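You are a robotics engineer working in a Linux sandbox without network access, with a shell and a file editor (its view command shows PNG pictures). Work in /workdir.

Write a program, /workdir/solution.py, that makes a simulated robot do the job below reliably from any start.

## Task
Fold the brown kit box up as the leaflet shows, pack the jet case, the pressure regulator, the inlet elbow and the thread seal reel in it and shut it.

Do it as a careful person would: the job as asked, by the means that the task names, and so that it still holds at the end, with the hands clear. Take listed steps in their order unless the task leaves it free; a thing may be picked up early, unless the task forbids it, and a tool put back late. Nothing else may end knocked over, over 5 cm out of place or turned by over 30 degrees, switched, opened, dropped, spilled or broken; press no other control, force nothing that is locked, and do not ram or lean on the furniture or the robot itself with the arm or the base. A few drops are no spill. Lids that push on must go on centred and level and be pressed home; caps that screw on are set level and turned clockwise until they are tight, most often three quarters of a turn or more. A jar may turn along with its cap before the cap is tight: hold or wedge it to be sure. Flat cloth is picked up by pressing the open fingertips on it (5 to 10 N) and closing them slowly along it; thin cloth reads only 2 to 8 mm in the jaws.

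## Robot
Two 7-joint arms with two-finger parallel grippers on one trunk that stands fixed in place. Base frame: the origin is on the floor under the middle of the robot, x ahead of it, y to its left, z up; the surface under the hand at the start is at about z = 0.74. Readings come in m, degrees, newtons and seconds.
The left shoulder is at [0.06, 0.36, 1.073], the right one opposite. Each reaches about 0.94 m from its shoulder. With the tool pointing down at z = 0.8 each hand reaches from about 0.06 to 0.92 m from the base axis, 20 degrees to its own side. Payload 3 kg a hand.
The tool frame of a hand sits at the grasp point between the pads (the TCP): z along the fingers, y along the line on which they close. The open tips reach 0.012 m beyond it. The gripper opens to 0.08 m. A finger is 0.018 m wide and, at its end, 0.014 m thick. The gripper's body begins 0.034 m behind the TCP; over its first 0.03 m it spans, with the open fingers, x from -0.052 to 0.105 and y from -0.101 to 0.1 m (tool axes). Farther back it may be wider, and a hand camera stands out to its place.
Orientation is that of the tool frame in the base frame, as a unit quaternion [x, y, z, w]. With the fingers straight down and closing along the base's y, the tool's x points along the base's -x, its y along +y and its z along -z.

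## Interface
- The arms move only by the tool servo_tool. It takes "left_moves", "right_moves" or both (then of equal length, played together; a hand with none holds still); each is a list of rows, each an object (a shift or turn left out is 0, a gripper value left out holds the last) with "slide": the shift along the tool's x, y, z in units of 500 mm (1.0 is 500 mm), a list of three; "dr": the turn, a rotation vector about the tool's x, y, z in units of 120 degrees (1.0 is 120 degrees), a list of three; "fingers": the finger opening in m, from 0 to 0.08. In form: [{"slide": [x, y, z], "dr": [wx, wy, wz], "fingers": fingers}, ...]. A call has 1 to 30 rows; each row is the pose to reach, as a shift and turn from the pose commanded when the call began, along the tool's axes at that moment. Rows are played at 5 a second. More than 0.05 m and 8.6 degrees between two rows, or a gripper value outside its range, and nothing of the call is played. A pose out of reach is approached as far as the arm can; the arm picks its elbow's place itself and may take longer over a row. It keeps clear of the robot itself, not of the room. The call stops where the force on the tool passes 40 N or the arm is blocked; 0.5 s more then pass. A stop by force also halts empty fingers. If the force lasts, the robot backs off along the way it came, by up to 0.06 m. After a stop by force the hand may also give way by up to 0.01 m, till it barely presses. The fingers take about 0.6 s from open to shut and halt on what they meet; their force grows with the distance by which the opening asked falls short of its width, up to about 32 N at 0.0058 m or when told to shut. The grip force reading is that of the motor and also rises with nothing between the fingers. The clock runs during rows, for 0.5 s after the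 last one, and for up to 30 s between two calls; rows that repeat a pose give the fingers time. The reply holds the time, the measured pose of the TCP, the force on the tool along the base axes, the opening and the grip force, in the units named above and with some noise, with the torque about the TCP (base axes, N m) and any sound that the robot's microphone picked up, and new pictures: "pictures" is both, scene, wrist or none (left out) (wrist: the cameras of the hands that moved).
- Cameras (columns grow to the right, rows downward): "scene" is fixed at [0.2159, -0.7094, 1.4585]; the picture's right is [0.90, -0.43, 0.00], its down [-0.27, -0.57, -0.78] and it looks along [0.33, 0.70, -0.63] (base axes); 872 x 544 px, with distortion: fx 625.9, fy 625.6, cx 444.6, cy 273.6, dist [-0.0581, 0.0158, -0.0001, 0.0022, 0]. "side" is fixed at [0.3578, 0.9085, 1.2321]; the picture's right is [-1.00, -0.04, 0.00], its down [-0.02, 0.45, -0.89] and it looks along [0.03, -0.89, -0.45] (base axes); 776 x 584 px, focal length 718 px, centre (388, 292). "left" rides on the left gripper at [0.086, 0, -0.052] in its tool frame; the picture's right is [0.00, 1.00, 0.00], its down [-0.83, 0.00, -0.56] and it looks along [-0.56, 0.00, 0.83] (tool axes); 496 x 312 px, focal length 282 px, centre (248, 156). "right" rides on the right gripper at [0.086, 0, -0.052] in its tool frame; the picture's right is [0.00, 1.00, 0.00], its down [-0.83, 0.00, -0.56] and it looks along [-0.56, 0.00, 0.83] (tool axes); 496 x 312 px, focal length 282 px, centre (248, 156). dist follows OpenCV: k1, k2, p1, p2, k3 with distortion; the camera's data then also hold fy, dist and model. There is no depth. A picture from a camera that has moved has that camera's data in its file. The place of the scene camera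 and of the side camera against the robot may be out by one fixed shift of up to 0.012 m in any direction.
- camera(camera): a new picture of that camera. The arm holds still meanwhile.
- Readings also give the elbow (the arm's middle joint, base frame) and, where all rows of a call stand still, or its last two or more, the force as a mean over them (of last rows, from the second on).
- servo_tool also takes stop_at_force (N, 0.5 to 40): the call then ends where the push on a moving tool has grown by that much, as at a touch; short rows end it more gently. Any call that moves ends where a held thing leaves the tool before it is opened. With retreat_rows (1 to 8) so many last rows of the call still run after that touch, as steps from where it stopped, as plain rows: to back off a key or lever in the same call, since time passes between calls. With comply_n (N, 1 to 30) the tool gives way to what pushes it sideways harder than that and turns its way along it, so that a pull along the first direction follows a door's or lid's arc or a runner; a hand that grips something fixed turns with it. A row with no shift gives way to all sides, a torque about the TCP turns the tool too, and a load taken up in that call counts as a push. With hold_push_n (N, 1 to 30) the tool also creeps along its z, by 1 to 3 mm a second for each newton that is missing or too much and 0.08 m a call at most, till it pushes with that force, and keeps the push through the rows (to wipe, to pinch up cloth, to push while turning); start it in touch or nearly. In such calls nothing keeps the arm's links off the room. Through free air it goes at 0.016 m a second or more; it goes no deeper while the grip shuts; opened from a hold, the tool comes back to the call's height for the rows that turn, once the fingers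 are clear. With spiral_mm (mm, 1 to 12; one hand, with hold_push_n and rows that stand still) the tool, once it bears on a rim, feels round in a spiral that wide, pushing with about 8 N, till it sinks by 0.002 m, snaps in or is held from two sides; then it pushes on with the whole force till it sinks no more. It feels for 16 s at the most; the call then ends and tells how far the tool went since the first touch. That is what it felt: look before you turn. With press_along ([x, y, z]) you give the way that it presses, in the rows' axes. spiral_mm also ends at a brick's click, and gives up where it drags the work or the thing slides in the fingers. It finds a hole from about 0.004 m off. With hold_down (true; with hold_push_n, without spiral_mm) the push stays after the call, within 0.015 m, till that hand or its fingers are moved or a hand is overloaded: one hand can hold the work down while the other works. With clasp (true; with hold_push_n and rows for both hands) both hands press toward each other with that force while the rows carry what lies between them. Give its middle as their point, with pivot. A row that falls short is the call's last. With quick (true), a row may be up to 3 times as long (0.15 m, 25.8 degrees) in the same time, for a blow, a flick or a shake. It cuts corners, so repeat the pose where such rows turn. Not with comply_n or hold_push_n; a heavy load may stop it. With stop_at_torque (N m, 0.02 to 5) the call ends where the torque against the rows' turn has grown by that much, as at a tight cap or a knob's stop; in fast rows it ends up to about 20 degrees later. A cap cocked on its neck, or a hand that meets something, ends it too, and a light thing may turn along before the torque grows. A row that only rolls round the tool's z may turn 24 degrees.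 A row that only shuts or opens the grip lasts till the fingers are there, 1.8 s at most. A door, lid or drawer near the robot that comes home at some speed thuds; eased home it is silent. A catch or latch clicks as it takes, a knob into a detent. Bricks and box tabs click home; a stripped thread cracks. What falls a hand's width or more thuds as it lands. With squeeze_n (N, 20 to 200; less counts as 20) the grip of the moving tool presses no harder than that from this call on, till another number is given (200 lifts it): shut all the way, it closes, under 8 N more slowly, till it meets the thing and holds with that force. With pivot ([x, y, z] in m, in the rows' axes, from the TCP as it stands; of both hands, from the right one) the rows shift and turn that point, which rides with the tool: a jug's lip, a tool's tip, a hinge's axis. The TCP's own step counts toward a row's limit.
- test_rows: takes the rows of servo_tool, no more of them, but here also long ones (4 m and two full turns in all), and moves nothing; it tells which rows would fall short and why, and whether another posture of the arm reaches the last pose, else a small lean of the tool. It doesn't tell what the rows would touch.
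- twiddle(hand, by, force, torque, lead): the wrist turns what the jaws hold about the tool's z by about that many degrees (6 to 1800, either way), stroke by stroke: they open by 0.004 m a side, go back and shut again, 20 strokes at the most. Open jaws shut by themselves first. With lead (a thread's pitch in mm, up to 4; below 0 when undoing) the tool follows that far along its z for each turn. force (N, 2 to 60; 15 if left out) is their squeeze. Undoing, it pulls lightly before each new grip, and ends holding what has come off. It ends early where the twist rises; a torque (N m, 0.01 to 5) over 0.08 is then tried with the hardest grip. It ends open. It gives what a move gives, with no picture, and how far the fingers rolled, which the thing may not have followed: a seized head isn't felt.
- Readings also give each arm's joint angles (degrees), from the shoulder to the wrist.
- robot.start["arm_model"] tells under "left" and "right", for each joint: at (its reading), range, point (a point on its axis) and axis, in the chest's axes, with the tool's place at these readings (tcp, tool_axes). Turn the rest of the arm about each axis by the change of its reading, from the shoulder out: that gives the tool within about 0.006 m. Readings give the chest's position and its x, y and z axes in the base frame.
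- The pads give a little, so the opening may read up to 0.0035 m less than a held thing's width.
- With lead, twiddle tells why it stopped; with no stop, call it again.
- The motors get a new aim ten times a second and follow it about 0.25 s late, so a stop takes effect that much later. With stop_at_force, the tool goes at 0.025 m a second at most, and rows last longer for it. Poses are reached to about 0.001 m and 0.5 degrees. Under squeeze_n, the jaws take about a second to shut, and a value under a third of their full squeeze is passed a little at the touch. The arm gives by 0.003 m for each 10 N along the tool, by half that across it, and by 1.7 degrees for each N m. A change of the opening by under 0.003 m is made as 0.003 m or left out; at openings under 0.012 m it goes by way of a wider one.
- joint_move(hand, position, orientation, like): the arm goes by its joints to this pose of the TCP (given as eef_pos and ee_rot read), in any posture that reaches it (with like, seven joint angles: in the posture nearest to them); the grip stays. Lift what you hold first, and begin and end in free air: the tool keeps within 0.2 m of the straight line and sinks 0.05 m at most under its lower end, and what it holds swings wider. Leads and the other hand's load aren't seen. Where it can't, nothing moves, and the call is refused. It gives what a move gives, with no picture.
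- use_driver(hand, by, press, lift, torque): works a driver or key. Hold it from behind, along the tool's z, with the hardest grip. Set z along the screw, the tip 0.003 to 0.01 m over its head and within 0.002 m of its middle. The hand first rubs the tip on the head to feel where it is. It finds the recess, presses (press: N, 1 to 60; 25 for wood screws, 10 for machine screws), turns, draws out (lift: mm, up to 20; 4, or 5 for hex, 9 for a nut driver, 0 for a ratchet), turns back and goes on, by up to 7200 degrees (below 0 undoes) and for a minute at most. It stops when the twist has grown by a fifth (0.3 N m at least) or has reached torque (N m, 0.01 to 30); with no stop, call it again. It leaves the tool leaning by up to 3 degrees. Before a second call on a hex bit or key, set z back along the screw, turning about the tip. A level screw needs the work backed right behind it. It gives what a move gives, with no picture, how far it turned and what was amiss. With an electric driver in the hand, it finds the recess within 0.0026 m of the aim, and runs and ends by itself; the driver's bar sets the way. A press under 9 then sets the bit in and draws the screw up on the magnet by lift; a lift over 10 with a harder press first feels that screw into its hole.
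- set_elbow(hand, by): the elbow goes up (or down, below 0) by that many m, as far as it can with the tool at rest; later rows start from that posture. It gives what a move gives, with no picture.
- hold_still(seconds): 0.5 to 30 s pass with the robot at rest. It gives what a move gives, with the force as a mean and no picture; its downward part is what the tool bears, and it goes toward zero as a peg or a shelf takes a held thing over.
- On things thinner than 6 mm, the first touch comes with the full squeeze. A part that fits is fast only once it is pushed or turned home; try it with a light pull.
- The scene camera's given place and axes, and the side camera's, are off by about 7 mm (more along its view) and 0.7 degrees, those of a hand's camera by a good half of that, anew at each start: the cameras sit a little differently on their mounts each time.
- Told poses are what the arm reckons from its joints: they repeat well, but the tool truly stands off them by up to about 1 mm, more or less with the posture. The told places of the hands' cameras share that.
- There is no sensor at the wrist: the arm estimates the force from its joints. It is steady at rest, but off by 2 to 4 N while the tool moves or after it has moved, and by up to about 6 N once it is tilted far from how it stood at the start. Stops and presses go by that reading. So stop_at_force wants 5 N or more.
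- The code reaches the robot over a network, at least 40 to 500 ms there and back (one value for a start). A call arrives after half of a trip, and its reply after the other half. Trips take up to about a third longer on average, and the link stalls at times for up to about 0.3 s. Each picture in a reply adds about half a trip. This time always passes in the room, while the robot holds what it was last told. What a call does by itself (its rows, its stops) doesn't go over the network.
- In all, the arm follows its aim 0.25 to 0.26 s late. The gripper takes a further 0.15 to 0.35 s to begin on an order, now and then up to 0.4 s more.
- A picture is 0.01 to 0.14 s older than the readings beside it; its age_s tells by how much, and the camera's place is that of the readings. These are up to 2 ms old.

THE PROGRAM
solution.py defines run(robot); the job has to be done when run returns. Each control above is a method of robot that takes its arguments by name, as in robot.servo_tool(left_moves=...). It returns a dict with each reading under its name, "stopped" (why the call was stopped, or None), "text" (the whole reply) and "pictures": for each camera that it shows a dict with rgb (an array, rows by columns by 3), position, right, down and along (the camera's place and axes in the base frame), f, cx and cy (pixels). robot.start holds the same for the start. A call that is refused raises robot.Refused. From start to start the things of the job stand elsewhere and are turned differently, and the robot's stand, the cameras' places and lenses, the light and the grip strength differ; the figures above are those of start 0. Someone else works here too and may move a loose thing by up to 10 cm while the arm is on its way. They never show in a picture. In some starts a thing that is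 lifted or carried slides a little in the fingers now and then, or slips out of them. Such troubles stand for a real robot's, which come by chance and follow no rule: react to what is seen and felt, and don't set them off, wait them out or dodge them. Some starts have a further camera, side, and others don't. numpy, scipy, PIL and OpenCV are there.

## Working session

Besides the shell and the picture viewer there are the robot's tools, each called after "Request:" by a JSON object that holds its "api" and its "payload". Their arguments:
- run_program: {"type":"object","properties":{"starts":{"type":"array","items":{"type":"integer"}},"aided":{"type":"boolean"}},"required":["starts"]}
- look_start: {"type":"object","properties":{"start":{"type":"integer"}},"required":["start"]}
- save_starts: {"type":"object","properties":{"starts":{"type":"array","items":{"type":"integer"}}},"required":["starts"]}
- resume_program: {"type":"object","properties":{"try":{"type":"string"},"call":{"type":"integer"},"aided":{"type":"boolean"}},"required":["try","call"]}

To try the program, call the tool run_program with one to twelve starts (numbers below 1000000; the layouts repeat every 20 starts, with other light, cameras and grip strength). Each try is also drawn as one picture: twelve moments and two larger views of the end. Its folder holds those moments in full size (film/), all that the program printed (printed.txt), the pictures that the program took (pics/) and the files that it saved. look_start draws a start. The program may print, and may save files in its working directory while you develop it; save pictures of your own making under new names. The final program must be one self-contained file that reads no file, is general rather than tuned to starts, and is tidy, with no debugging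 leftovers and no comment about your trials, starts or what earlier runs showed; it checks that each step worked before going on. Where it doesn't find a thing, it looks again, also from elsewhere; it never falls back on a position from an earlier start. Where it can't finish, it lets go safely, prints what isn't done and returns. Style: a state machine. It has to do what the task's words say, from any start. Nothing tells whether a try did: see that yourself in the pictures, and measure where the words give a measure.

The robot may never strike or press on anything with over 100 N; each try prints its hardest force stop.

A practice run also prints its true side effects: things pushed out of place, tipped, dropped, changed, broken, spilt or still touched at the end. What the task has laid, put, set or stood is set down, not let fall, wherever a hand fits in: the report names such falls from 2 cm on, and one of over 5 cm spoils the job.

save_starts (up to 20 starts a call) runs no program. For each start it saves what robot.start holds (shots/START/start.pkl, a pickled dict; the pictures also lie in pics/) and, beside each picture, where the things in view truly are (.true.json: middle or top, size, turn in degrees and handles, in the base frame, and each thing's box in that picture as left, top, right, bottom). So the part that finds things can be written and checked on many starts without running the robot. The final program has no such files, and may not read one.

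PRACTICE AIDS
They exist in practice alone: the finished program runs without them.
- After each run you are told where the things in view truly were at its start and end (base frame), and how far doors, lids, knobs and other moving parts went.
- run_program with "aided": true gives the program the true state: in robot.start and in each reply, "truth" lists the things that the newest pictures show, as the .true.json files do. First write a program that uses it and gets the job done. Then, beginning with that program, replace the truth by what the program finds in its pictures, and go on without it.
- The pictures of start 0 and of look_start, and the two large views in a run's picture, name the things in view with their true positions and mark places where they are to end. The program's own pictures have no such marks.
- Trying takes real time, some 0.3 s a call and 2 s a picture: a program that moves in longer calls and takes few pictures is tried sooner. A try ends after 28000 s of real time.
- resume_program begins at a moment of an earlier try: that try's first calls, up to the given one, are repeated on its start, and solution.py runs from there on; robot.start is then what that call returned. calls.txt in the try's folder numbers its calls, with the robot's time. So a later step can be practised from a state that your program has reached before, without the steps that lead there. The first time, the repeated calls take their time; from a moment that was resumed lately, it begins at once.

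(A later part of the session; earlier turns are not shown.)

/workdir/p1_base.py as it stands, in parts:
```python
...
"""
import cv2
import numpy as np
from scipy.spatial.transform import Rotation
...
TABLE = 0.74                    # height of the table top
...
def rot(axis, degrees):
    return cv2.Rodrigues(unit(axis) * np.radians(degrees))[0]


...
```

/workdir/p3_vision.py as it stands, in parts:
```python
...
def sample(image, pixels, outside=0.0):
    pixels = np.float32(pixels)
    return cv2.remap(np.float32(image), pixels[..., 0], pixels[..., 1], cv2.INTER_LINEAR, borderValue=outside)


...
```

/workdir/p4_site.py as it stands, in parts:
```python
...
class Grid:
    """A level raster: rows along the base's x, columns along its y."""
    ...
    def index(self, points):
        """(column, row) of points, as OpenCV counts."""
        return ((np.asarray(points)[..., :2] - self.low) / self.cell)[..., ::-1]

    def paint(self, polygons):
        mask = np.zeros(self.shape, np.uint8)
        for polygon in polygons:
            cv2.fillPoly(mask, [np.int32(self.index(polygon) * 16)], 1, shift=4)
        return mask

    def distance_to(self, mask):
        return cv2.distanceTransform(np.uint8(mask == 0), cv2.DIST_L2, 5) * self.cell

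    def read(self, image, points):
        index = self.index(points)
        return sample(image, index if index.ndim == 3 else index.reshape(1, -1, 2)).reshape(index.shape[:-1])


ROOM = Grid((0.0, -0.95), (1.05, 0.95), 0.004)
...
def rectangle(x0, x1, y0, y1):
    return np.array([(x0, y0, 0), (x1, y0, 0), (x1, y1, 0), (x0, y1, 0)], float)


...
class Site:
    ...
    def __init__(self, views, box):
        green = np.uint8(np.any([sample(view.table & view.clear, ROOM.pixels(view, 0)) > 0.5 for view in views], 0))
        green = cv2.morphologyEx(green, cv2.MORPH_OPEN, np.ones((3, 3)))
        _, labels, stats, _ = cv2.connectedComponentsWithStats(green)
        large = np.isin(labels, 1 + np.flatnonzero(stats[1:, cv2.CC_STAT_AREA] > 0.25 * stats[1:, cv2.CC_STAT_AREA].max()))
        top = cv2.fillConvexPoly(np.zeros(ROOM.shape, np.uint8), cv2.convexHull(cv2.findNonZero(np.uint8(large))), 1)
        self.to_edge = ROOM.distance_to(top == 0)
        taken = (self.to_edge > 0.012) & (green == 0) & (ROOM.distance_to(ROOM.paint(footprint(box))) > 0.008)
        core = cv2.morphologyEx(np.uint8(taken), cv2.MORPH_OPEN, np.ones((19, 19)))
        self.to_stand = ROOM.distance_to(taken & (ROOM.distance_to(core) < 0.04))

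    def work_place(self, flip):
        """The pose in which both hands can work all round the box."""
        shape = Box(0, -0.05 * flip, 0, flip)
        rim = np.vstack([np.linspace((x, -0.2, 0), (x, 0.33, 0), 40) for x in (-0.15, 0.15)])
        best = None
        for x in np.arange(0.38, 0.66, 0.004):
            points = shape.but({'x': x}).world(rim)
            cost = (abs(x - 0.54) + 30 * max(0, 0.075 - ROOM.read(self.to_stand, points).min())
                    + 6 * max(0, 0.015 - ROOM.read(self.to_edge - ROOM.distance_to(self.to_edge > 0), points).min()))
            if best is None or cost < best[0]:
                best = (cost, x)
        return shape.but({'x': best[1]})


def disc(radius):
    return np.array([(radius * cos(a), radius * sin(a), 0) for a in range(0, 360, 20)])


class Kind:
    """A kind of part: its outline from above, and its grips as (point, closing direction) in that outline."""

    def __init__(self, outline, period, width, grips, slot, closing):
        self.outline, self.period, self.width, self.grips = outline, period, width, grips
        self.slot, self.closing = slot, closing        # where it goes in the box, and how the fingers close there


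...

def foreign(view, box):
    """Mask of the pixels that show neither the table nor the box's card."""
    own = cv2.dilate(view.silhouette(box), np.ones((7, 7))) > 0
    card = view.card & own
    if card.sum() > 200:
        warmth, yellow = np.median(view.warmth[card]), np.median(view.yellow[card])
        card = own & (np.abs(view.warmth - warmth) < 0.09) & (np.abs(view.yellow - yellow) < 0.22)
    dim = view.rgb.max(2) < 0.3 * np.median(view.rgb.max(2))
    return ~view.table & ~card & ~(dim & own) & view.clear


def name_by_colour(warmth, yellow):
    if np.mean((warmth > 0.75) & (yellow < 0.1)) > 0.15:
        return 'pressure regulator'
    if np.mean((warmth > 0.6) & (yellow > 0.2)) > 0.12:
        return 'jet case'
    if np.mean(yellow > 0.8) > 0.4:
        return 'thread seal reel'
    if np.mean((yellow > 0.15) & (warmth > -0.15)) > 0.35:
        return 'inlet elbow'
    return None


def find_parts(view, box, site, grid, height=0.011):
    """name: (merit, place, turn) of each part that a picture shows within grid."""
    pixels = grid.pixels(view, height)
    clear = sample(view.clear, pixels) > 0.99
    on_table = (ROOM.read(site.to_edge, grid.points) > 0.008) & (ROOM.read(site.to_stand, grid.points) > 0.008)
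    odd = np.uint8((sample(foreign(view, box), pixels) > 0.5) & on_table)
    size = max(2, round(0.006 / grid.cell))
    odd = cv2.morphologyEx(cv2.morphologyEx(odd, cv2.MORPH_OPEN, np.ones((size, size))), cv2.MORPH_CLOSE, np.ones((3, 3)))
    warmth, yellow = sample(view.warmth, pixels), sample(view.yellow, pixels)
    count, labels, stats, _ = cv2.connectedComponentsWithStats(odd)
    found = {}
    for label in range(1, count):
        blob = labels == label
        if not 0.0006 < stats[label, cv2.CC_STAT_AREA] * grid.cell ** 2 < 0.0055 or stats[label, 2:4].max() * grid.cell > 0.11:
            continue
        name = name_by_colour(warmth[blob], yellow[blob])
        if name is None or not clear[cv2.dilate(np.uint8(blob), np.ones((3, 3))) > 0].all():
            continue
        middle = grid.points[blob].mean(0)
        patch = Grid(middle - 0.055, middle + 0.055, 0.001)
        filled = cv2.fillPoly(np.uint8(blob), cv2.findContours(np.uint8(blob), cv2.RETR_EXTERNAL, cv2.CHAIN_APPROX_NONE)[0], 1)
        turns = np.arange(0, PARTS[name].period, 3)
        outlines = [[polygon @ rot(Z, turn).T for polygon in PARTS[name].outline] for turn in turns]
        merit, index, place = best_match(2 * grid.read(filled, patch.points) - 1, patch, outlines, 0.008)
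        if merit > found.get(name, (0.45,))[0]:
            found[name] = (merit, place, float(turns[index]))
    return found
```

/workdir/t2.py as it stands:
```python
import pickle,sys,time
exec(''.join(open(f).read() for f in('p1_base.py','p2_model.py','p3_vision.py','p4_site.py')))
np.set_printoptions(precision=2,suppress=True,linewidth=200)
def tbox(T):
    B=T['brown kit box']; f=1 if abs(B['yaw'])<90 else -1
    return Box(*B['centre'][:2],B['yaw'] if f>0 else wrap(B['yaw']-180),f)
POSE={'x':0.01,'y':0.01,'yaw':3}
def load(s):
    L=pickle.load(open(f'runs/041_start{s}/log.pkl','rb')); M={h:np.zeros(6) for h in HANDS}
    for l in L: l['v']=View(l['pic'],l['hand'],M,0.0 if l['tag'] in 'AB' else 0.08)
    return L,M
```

View /workdir/tmp/a.png

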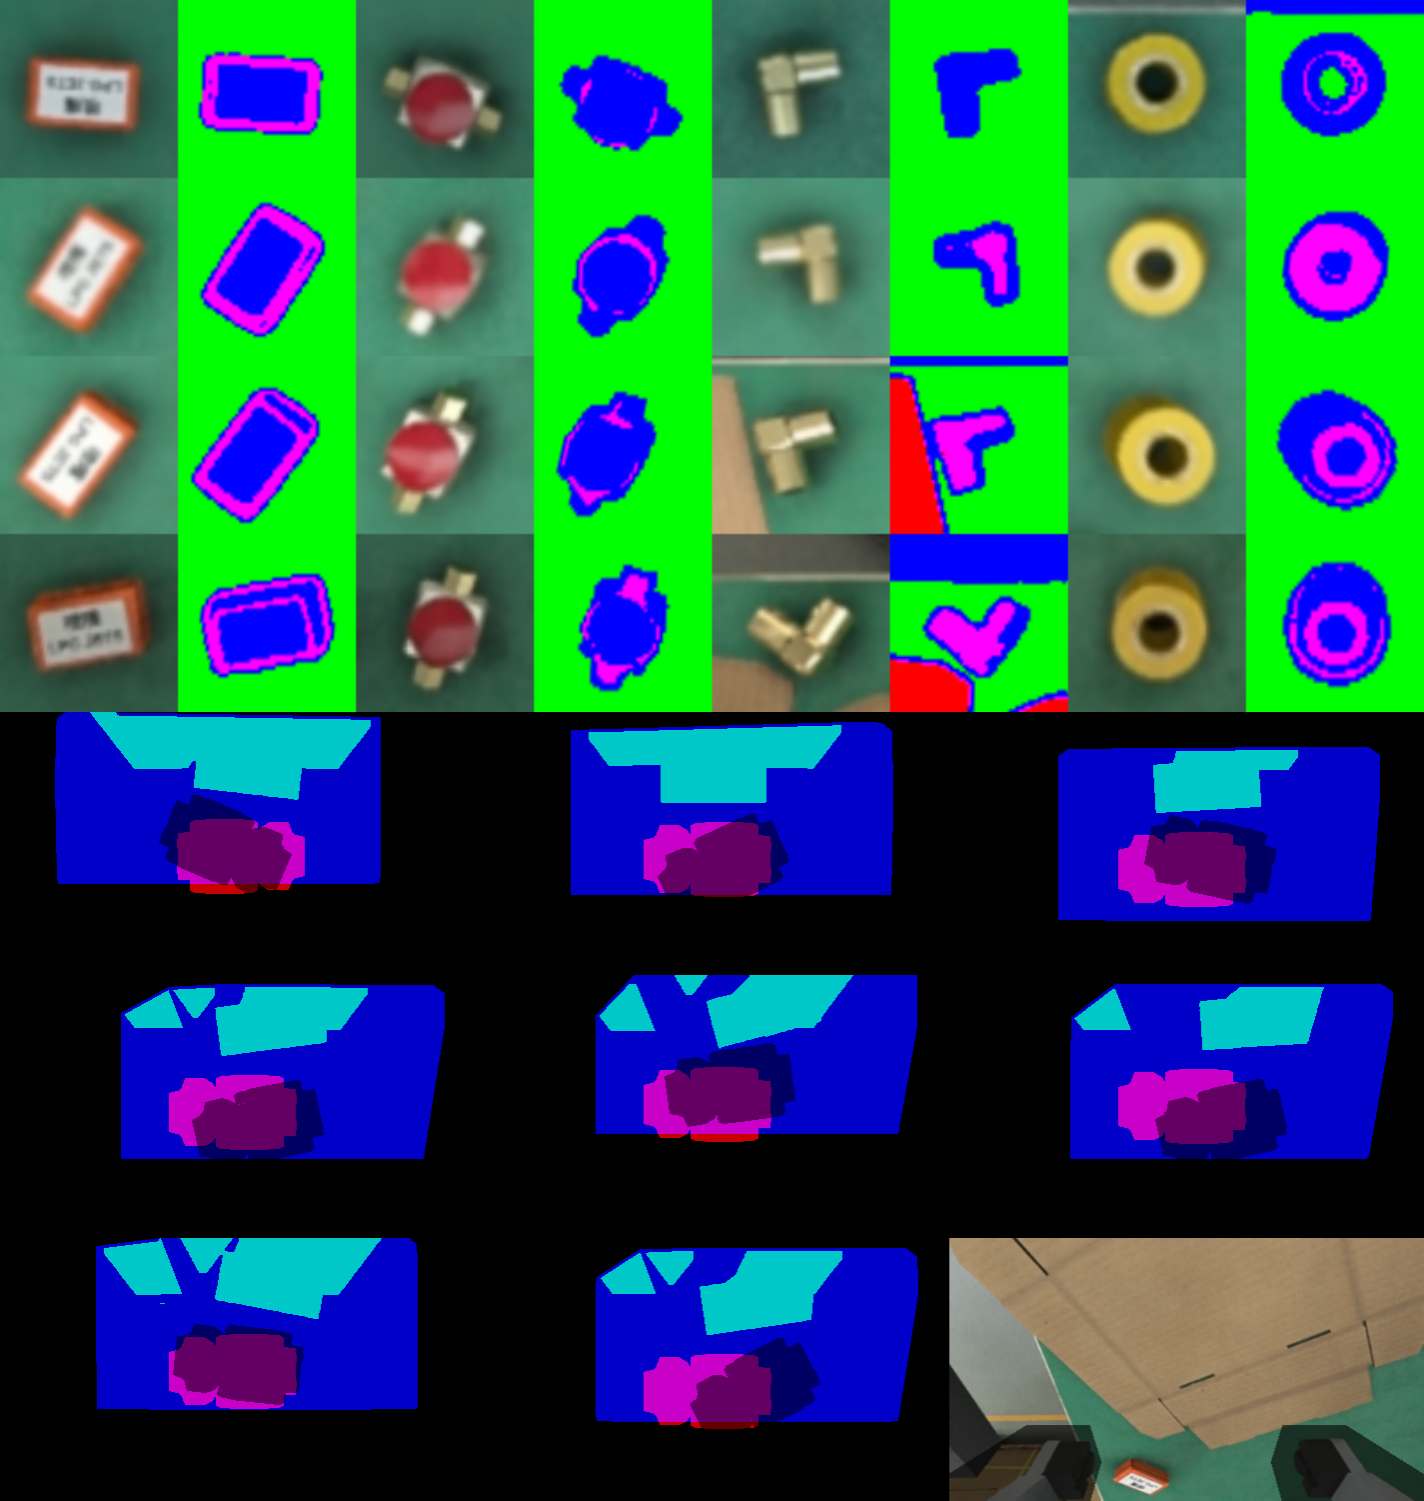

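```bash
cd /workdir && python3 - <<'E'
s=open('p4_site.py').read()
a=s.index("def name_by_colour")
s=s[:a]+'''def name_by_colour(warmth, yellow):
    if np.mean((warmth > 0.5) & (yellow < 0.2 * warmth)) > 0.1:
        return 'pressure regulator'
    if np.mean((yellow > 0.55) & (yellow > 2 * warmth)) > 0.3:
        return 'thread seal reel'
    if np.mean((warmth > 0.33) & (yellow < 1.3 * warmth)) > 0.12:
        return 'jet case'
    if np.mean(yellow > 0.15) > 0.4:
        return 'inlet elbow'
    return None


def match_part(kind, points):
    """How well a kind's outline covers a blob's points, and its place and turn then."""
    patch = Grid((-0.06, -0.06), (0.06, 0.06), 0.001)
    outside = patch.distance_to(patch.paint(kind.outline))
    centre = patch.points[outside == 0].mean(0)
    best = (np.inf, None, None)
    for turn in np.arange(0.0, kind.period, 2):
        axes = rot(Z, turn)[:2, :2]
        place = points.mean(0) - axes @ centre
        stray = np.sqrt(np.mean(patch.read(outside, np.clip((points - place) @ axes, -0.058, 0.058)) ** 2))
        if stray < best[0]:
            best = (stray, place, turn)
    return best


def find_parts(view, box, site, grid):
    """name: (misfit, place, turn) of each part that a picture shows within grid."""
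    height = 0.011
    pixels = grid.pixels(view, height)
    clear = sample(view.clear, pixels) > 0.99
    on_table = (ROOM.read(site.to_edge, grid.points) > 0.008) & (ROOM.read(site.to_stand, grid.points) > 0.008)
    odd = np.uint8((sample(foreign(view, box), pixels) > 0.5) & on_table)
    odd = cv2.morphologyEx(odd, cv2.MORPH_OPEN, np.ones((2 * round(0.0028 / grid.cell) + 1,) * 2))
    warmth, yellow = sample(view.warmth, pixels), sample(view.yellow, pixels)
    camera = view.camera()[0]
    found = {}
    for contour in cv2.findContours(odd, cv2.RETR_EXTERNAL, cv2.CHAIN_APPROX_NONE)[0]:
        blob = cv2.fillPoly(np.zeros_like(odd), [contour], 1)
        whole = clear[cv2.dilate(blob, np.ones((3, 3))) > 0].all()
        blob = blob > 0
        name = name_by_colour(warmth[blob], yellow[blob])
        if name and whole and 0.5 < blob.sum() * grid.cell ** 2 / PARTS[name].area < 2.0:
            misfit, place, turn = match_part(PARTS[name], grid.points[blob])
            place = place + (camera[:2] - place) * (PARTS[name].seen_at - height) / (camera[2] - TABLE - height)
            if misfit < found.get(name, (0.006,))[0]:
                found[name] = (misfit, place, turn)
    return found


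'''
a=s.index("class Kind:"); b=s.index("def foreign")
s=s[:a]+'''class Kind(NamedTuple):
    outline: list           # polygons, seen from above
    area: float
    seen_at: float          # height at which that outline shows
    period: float           # degrees after which it looks the same
    width: float            # between the fingers
    grips: list             # (point, direction in which the fingers close), in the outline's frame
    slot: tuple             # its place in the box
    across: bool            # there the fingers close along the box's x, else along its y


PARTS = {
    'jet case': Kind([rectangle(-0.03, 0.03, -0.018, 0.018)], 0.0023, 0.011, 180, 0.036,
                     [((0, 0), 90)], (-0.043, -0.026), False),
    'pressure regulator': Kind([rectangle(-0.02, 0.02, -0.02, 0.02), rectangle(-0.033, 0.033, -0.007, 0.007)],
                               0.002, 0.016, 180, 0.040, [((0, 0), 90)], (0.041, -0.026), False),
    'inlet elbow': Kind([rectangle(-0.022, 0.022, -0.022, -0.003), rectangle(-0.022, -0.003, -0.022, 0.022)],
                        0.0013, 0.012, 360, 0.042, [((0, -0.008), 0), ((-0.008, 0), 90)], (-0.040, 0.032), True),
    'thread seal reel': Kind([disc(0.025)], 0.0022, 0.010, 1, 0.050,
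                             [((0, 0), angle) for angle in range(0, 180, 15)], (0.040, 0.032), True)}


'''+s[b:]
s=s.replace("return ~view.table & ~card","return (view.warmth > -0.25) & ~card")
s=s.replace("0.075 - ROOM","0.065 - ROOM")
s=s.replace("        taken = (self.to_edge > 0.012) & (green == 0) &","        seen = np.any([sample(view.clear, ROOM.pixels(view, 0)) > 0.5 for view in views], 0)\n        taken = (self.to_edge > 0.012) & seen & (green == 0) &")
open('p4_site.py','w').write(s)
s=open('p1_base.py').read()
s=s.replace("import cv2\n","from typing import NamedTuple\n\nimport cv2\n")
open('p1_base.py','w').write(s)
E
sed -i 's/{m:.2f}/{m*1000:.1f}/' t5.py; python3 t5.py
```

```text
0 -1 [-2. -7.  0.] [-0.03  0.5   0.47] cx 0.484 0.5 0.5
     case 0.7 3mm 0 |  case 1.0 1mm 0 |  reel 1.0 2mm 0 | elbow 0.1 3mm 1 | elbow 0.1 3mm 3 | lator 0.5 3mm 1 0.3
1 1 [-1.  3. -1.] [ 1.51  2.24 -0.41] cx 0.472 0.4 0.5
     case 1.3 2mm 1 |  reel 1.8 2mm 0 | elbow 0.2 2mm -2 | elbow 0.2 2mm -2 | lator 0.5 3mm 1 | lator 0.6 4mm 1 0.2
3 1 [0. 2. 0.] [-0.47 -0.18 -0.03] cx 0.432 0.4 0.5
     case 1.0 0mm 0 |  reel 0.7 1mm 0 |  reel 0.8 1mm 0 | elbow 0.4 1mm -2 | lator 0.5 4mm 2 | lator 0.6 4mm 2 0.2
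4 1 [-3.  6.  0.] [-0.35 -1.22  0.06] cx 0.512 0.4 0.5
     case 1.2 2mm 0 |  case 1.3 3mm 0 |  reel 1.6 2mm 0 |  reel 1.8 1mm 0 | elbow 0.1 2mm -2 | elbow 0.2 0mm 0 | lator 0.6 2mm 2 | lator 0.7 3mm 0 0.3
8 1 [-6. -2. -2.] [-0.03  0.18  0.15] cx 0.540 0.4 0.5
     case 1.8 1mm 0 |  case 2.3 1mm 0 |  reel 4.1 3mm 0 | elbow 0.1 3mm -4 | elbow 0.2 3mm -4 | lator 0.5 2mm 0 | lator 0.6 2mm 0 0.2
11 1 [ 0. -1.  0.] [ 2.26 -0.04  0.02] cx 0.536 0.4 0.5
     case 1.3 2mm 1 |  case 1.3 3mm -1 |  reel 2.2 1mm 0 |  reel 2.4 1mm 0 |  reel 2.5 3mm 0 |  reel 3.0 4mm 0 | elbow 0.8 2mm 5 | lator 0.6 2mm -1 | lator 0.7 2mm 1 0.2
15 1 [5. 2. 1.] [-0.52  0.9   0.2 ] cx 0.524 0.4 0.5
     case 1.9 1mm 2 |  reel 2.8 1mm 0 | elbow 0.4 2mm -1 | elbow 0.7 4mm 7 | lator 0.6 2mm 0 0.2
18 1 [-4.  0. -1.] [ 0.26 -0.29 -0.31] cx 0.448 0.4 0.5
     case 1.7 1mm 1 |  reel 1.9 1mm 0 |  reel 2.1 1mm 0 |  reel 2.6 1mm 0 |  reel 2.8 2mm 0 | elbow 0.7 2mm 2 | lator 0.8 4mm 0 | lator 0.9 3mm 0 0.2
```

```bash
cd /workdir && ls && cat p1_base.py p2_model.py
```

```text
e1.py
e2.py
e3.py
e4.py
e5.py
e6.py
e7.py
e8.py
f1.py
f10.py
f11.py
f12.py
f13.py
f14.py
f2.py
f3.py
f4.py
f5.py
f6.py
f7.py
f8.py
f9.py
kin.py
lay.py
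lib0.py
lib1.py
mont.py
p1_base.py
p2_model.py
p3_vision.py
p4_site.py
pics
runs
shots
solution.py
start0
t1.py
t2.py
t3.py
t4.py
t5.py
t6.py
tmp
util.py
"""Fold the brown kit box as its leaflet shows, pack the four parts and shut it.

The job is a state machine (class Job).  The box is tracked as a hinged model whose outline is
matched to the hand cameras' pictures.  Box frame: origin in the middle of the base on the table,
y toward the lid, x toward the side that is farther from the robot, z up.
"""
from typing import NamedTuple

import cv2
import numpy as np
from scipy.spatial.transform import Rotation

X, Y, Z = np.eye(3)
TABLE = 0.74                    # height of the table top
TIP = 0.0122                    # finger tip beyond the TCP
HALF = 0.0088                   # half the width of a finger
CARD = 0.002                    # thickness of the card
HANDS = ('left', 'right')


class Trouble(Exception):
    """A step did not come out as it should."""


def vec(*values):
    return np.array(values, float)


def unit(v):
    return np.asarray(v, float) / np.linalg.norm(v)


def rot(axis, degrees):
    return cv2.Rodrigues(unit(axis) * np.radians(degrees))[0]


def cos(degrees):
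    return np.cos(np.radians(degrees))


def sin(degrees):
    return np.sin(np.radians(degrees))


def wrap(degrees, period=360):
    return (degrees + period / 2) % period - period / 2


def turn_between(a, b):
    return np.degrees(Rotation.from_matrix(a.T @ b).as_rotvec())


def upright(camera_side):
    """Tool axes with the fingers straight down and the camera toward camera_side."""
    x = unit(camera_side)
    return np.column_stack([x, np.cross(-Z, x), -Z])


# ---------------------------------------------------------------- the box as a hinged model

SIDE_X, EAR_Y, BASE_Y = 0.096, 0.075, 0.078         # creases, measured on the flat blank
WALL, TOP_Y, LID_Y, WING_X, FLAP_Y = 0.0506, -0.1344, 0.1287, 0.0922, 0.2762
SIDE_EDGE, FRONT_EDGE, WING_EDGE, FLAP_EDGE = 0.1467, -0.1838, 0.134, 0.319


def both_halves(half):
    return half + [(-x, y) for x, y in reversed(half)]


def make_panels():
    """name: (parent, a point of the crease, direction away from the crease, flat outline)"""
    panels = {
        'base': (None, (0, BASE_Y), (0, -1), both_halves([(SIDE_X, -BASE_Y), (SIDE_X, BASE_Y)])),
        'front': ('base', (0, -BASE_Y), (0, -1), both_halves([(SIDE_X, -BASE_Y), (SIDE_X, -LID_Y)])),
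        'top': ('front', (0, -LID_Y), (0, -1), both_halves([(0.094, -LID_Y), (0.094, TOP_Y)])),
        'inner': ('top', (0, TOP_Y), (0, -1), both_halves([
            (0.094, TOP_Y), (0.091, FRONT_EDGE), (0.070, FRONT_EDGE), (0.068, -0.1865),
            (0.037, -0.1865), (0.035, FRONT_EDGE)])),
        'back': (None, (0, BASE_Y), (0, 1), both_halves([(SIDE_X, BASE_Y), (SIDE_X, LID_Y)])),
        'lid': ('back', (0, LID_Y), (0, 1), both_halves([(WING_X, LID_Y), (WING_X, FLAP_Y + 0.001)])),
        'flap': ('lid', (0, FLAP_Y), (0, 1), both_halves([(0.087, FLAP_Y), (0.075, FLAP_EDGE)]))}
    ears = {-1: [(0.0975, EAR_Y), (0.145, EAR_Y), (0.145, 0.1175), (0.1355, 0.136), (0.0975, 0.136)],
            1: [(0.0975, EAR_Y), (0.145, EAR_Y), (0.145, 0.1135), (0.1355, 0.132), (0.0975, 0.132)]}
    wing = [(WING_X, 0.133), (0.105, 0.138), (0.117, 0.149), (0.128, 0.1685), (WING_EDGE, 0.1815),
            (WING_EDGE, 0.2543), (WING_X, 0.271)]
    side = [(SIDE_X, -EAR_Y), (SIDE_EDGE, -EAR_Y), (SIDE_EDGE, EAR_Y), (SIDE_X, EAR_Y)]
    for s in (1, -1):
        panels['side', s] = ('base', (s * SIDE_X, 0), (s, 0), [(s * x, y) for x, y in side])
        panels['wing', s] = ('lid', (s * WING_X, 0), (s, 0), [(s * x, y) for x, y in wing])
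        for e, ear in ears.items():
            panels['ear', s, e] = (('side', s), (0, e * EAR_Y), (0, e), [(s * x, e * y) for x, y in ear])
    return panels


PANELS = make_panels()


def rim_samples(outline, spacing=0.005):
    """Points along a panel's rim, each with a second point a little farther along."""
    points = []
    for a, b in zip(np.array(outline), np.roll(outline, -1, axis=0)):
        length = np.linalg.norm(b - a)
        count = int(length / spacing) if length > 0.008 else 0
        for t in (np.arange(count) + 0.5) / max(count, 1):
            points.append([a + (b - a) * t, a + (b - a) * (t + 0.001 / length)])
    return np.array(points)


RIMS = {name: rim_samples(panel[3]) for name, panel in PANELS.items()}


class Box:
    """Place, turn and crease angles of the box.  flip is -1 where its frame is a mirrored one.

    The base and the back wall both turn about the crease between them, measured from the table."""

    def __init__(self, x, y, yaw, flip):
        self.flip = flip
        self.state = {'x': x, 'y': y, 'yaw': yaw, **{name: 0.0 for name in PANELS}}

    def but(self, changes):
        other = Box(0, 0, 0, self.flip)
        other.state = {**self.state, **changes}
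        return other

    def axes(self):
        return rot(Z, self.state['yaw']) @ np.diag([1, self.flip, 1])

    def origin(self):
        return vec(self.state['x'], self.state['y'], TABLE)

    def world(self, points):
        return np.asarray(points, float) @ self.axes().T + self.origin()

    def local(self, points):
        return (np.asarray(points, float) - self.origin()) @ self.axes()

    def frames(self):
        """For each panel, the map from the flat blank to the base frame."""
        frames = {}
        for name, (parent, crease, out, _) in PANELS.items():
            axes, shift = frames[parent] if parent else (self.axes(), self.origin())
            fold = rot(vec(out[1], -out[0], 0), self.state[name])
            pivot = vec(*crease, CARD / 2)
            frames[name] = (axes @ fold, shift + axes @ (pivot - fold @ pivot))
        return frames

    def spot(self, name, x, y):
        """Where a point of the flat blank now is, in the box frame."""
        axes, shift = self.frames()[name]
        return self.local(axes @ vec(x, y, CARD / 2) + shift)

    def height(self):
        return max(slab[..., 2].max() for slab in self.slabs().values()) - TABLE

    def slabs(self):
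        """For each panel, the corners of its lower and upper face in the base frame."""
        return {name: np.array([[vec(*p, z) for p in PANELS[name][3]] for z in (0, CARD)]) @ axes.T + shift
                for name, (axes, shift) in self.frames().items()}
```

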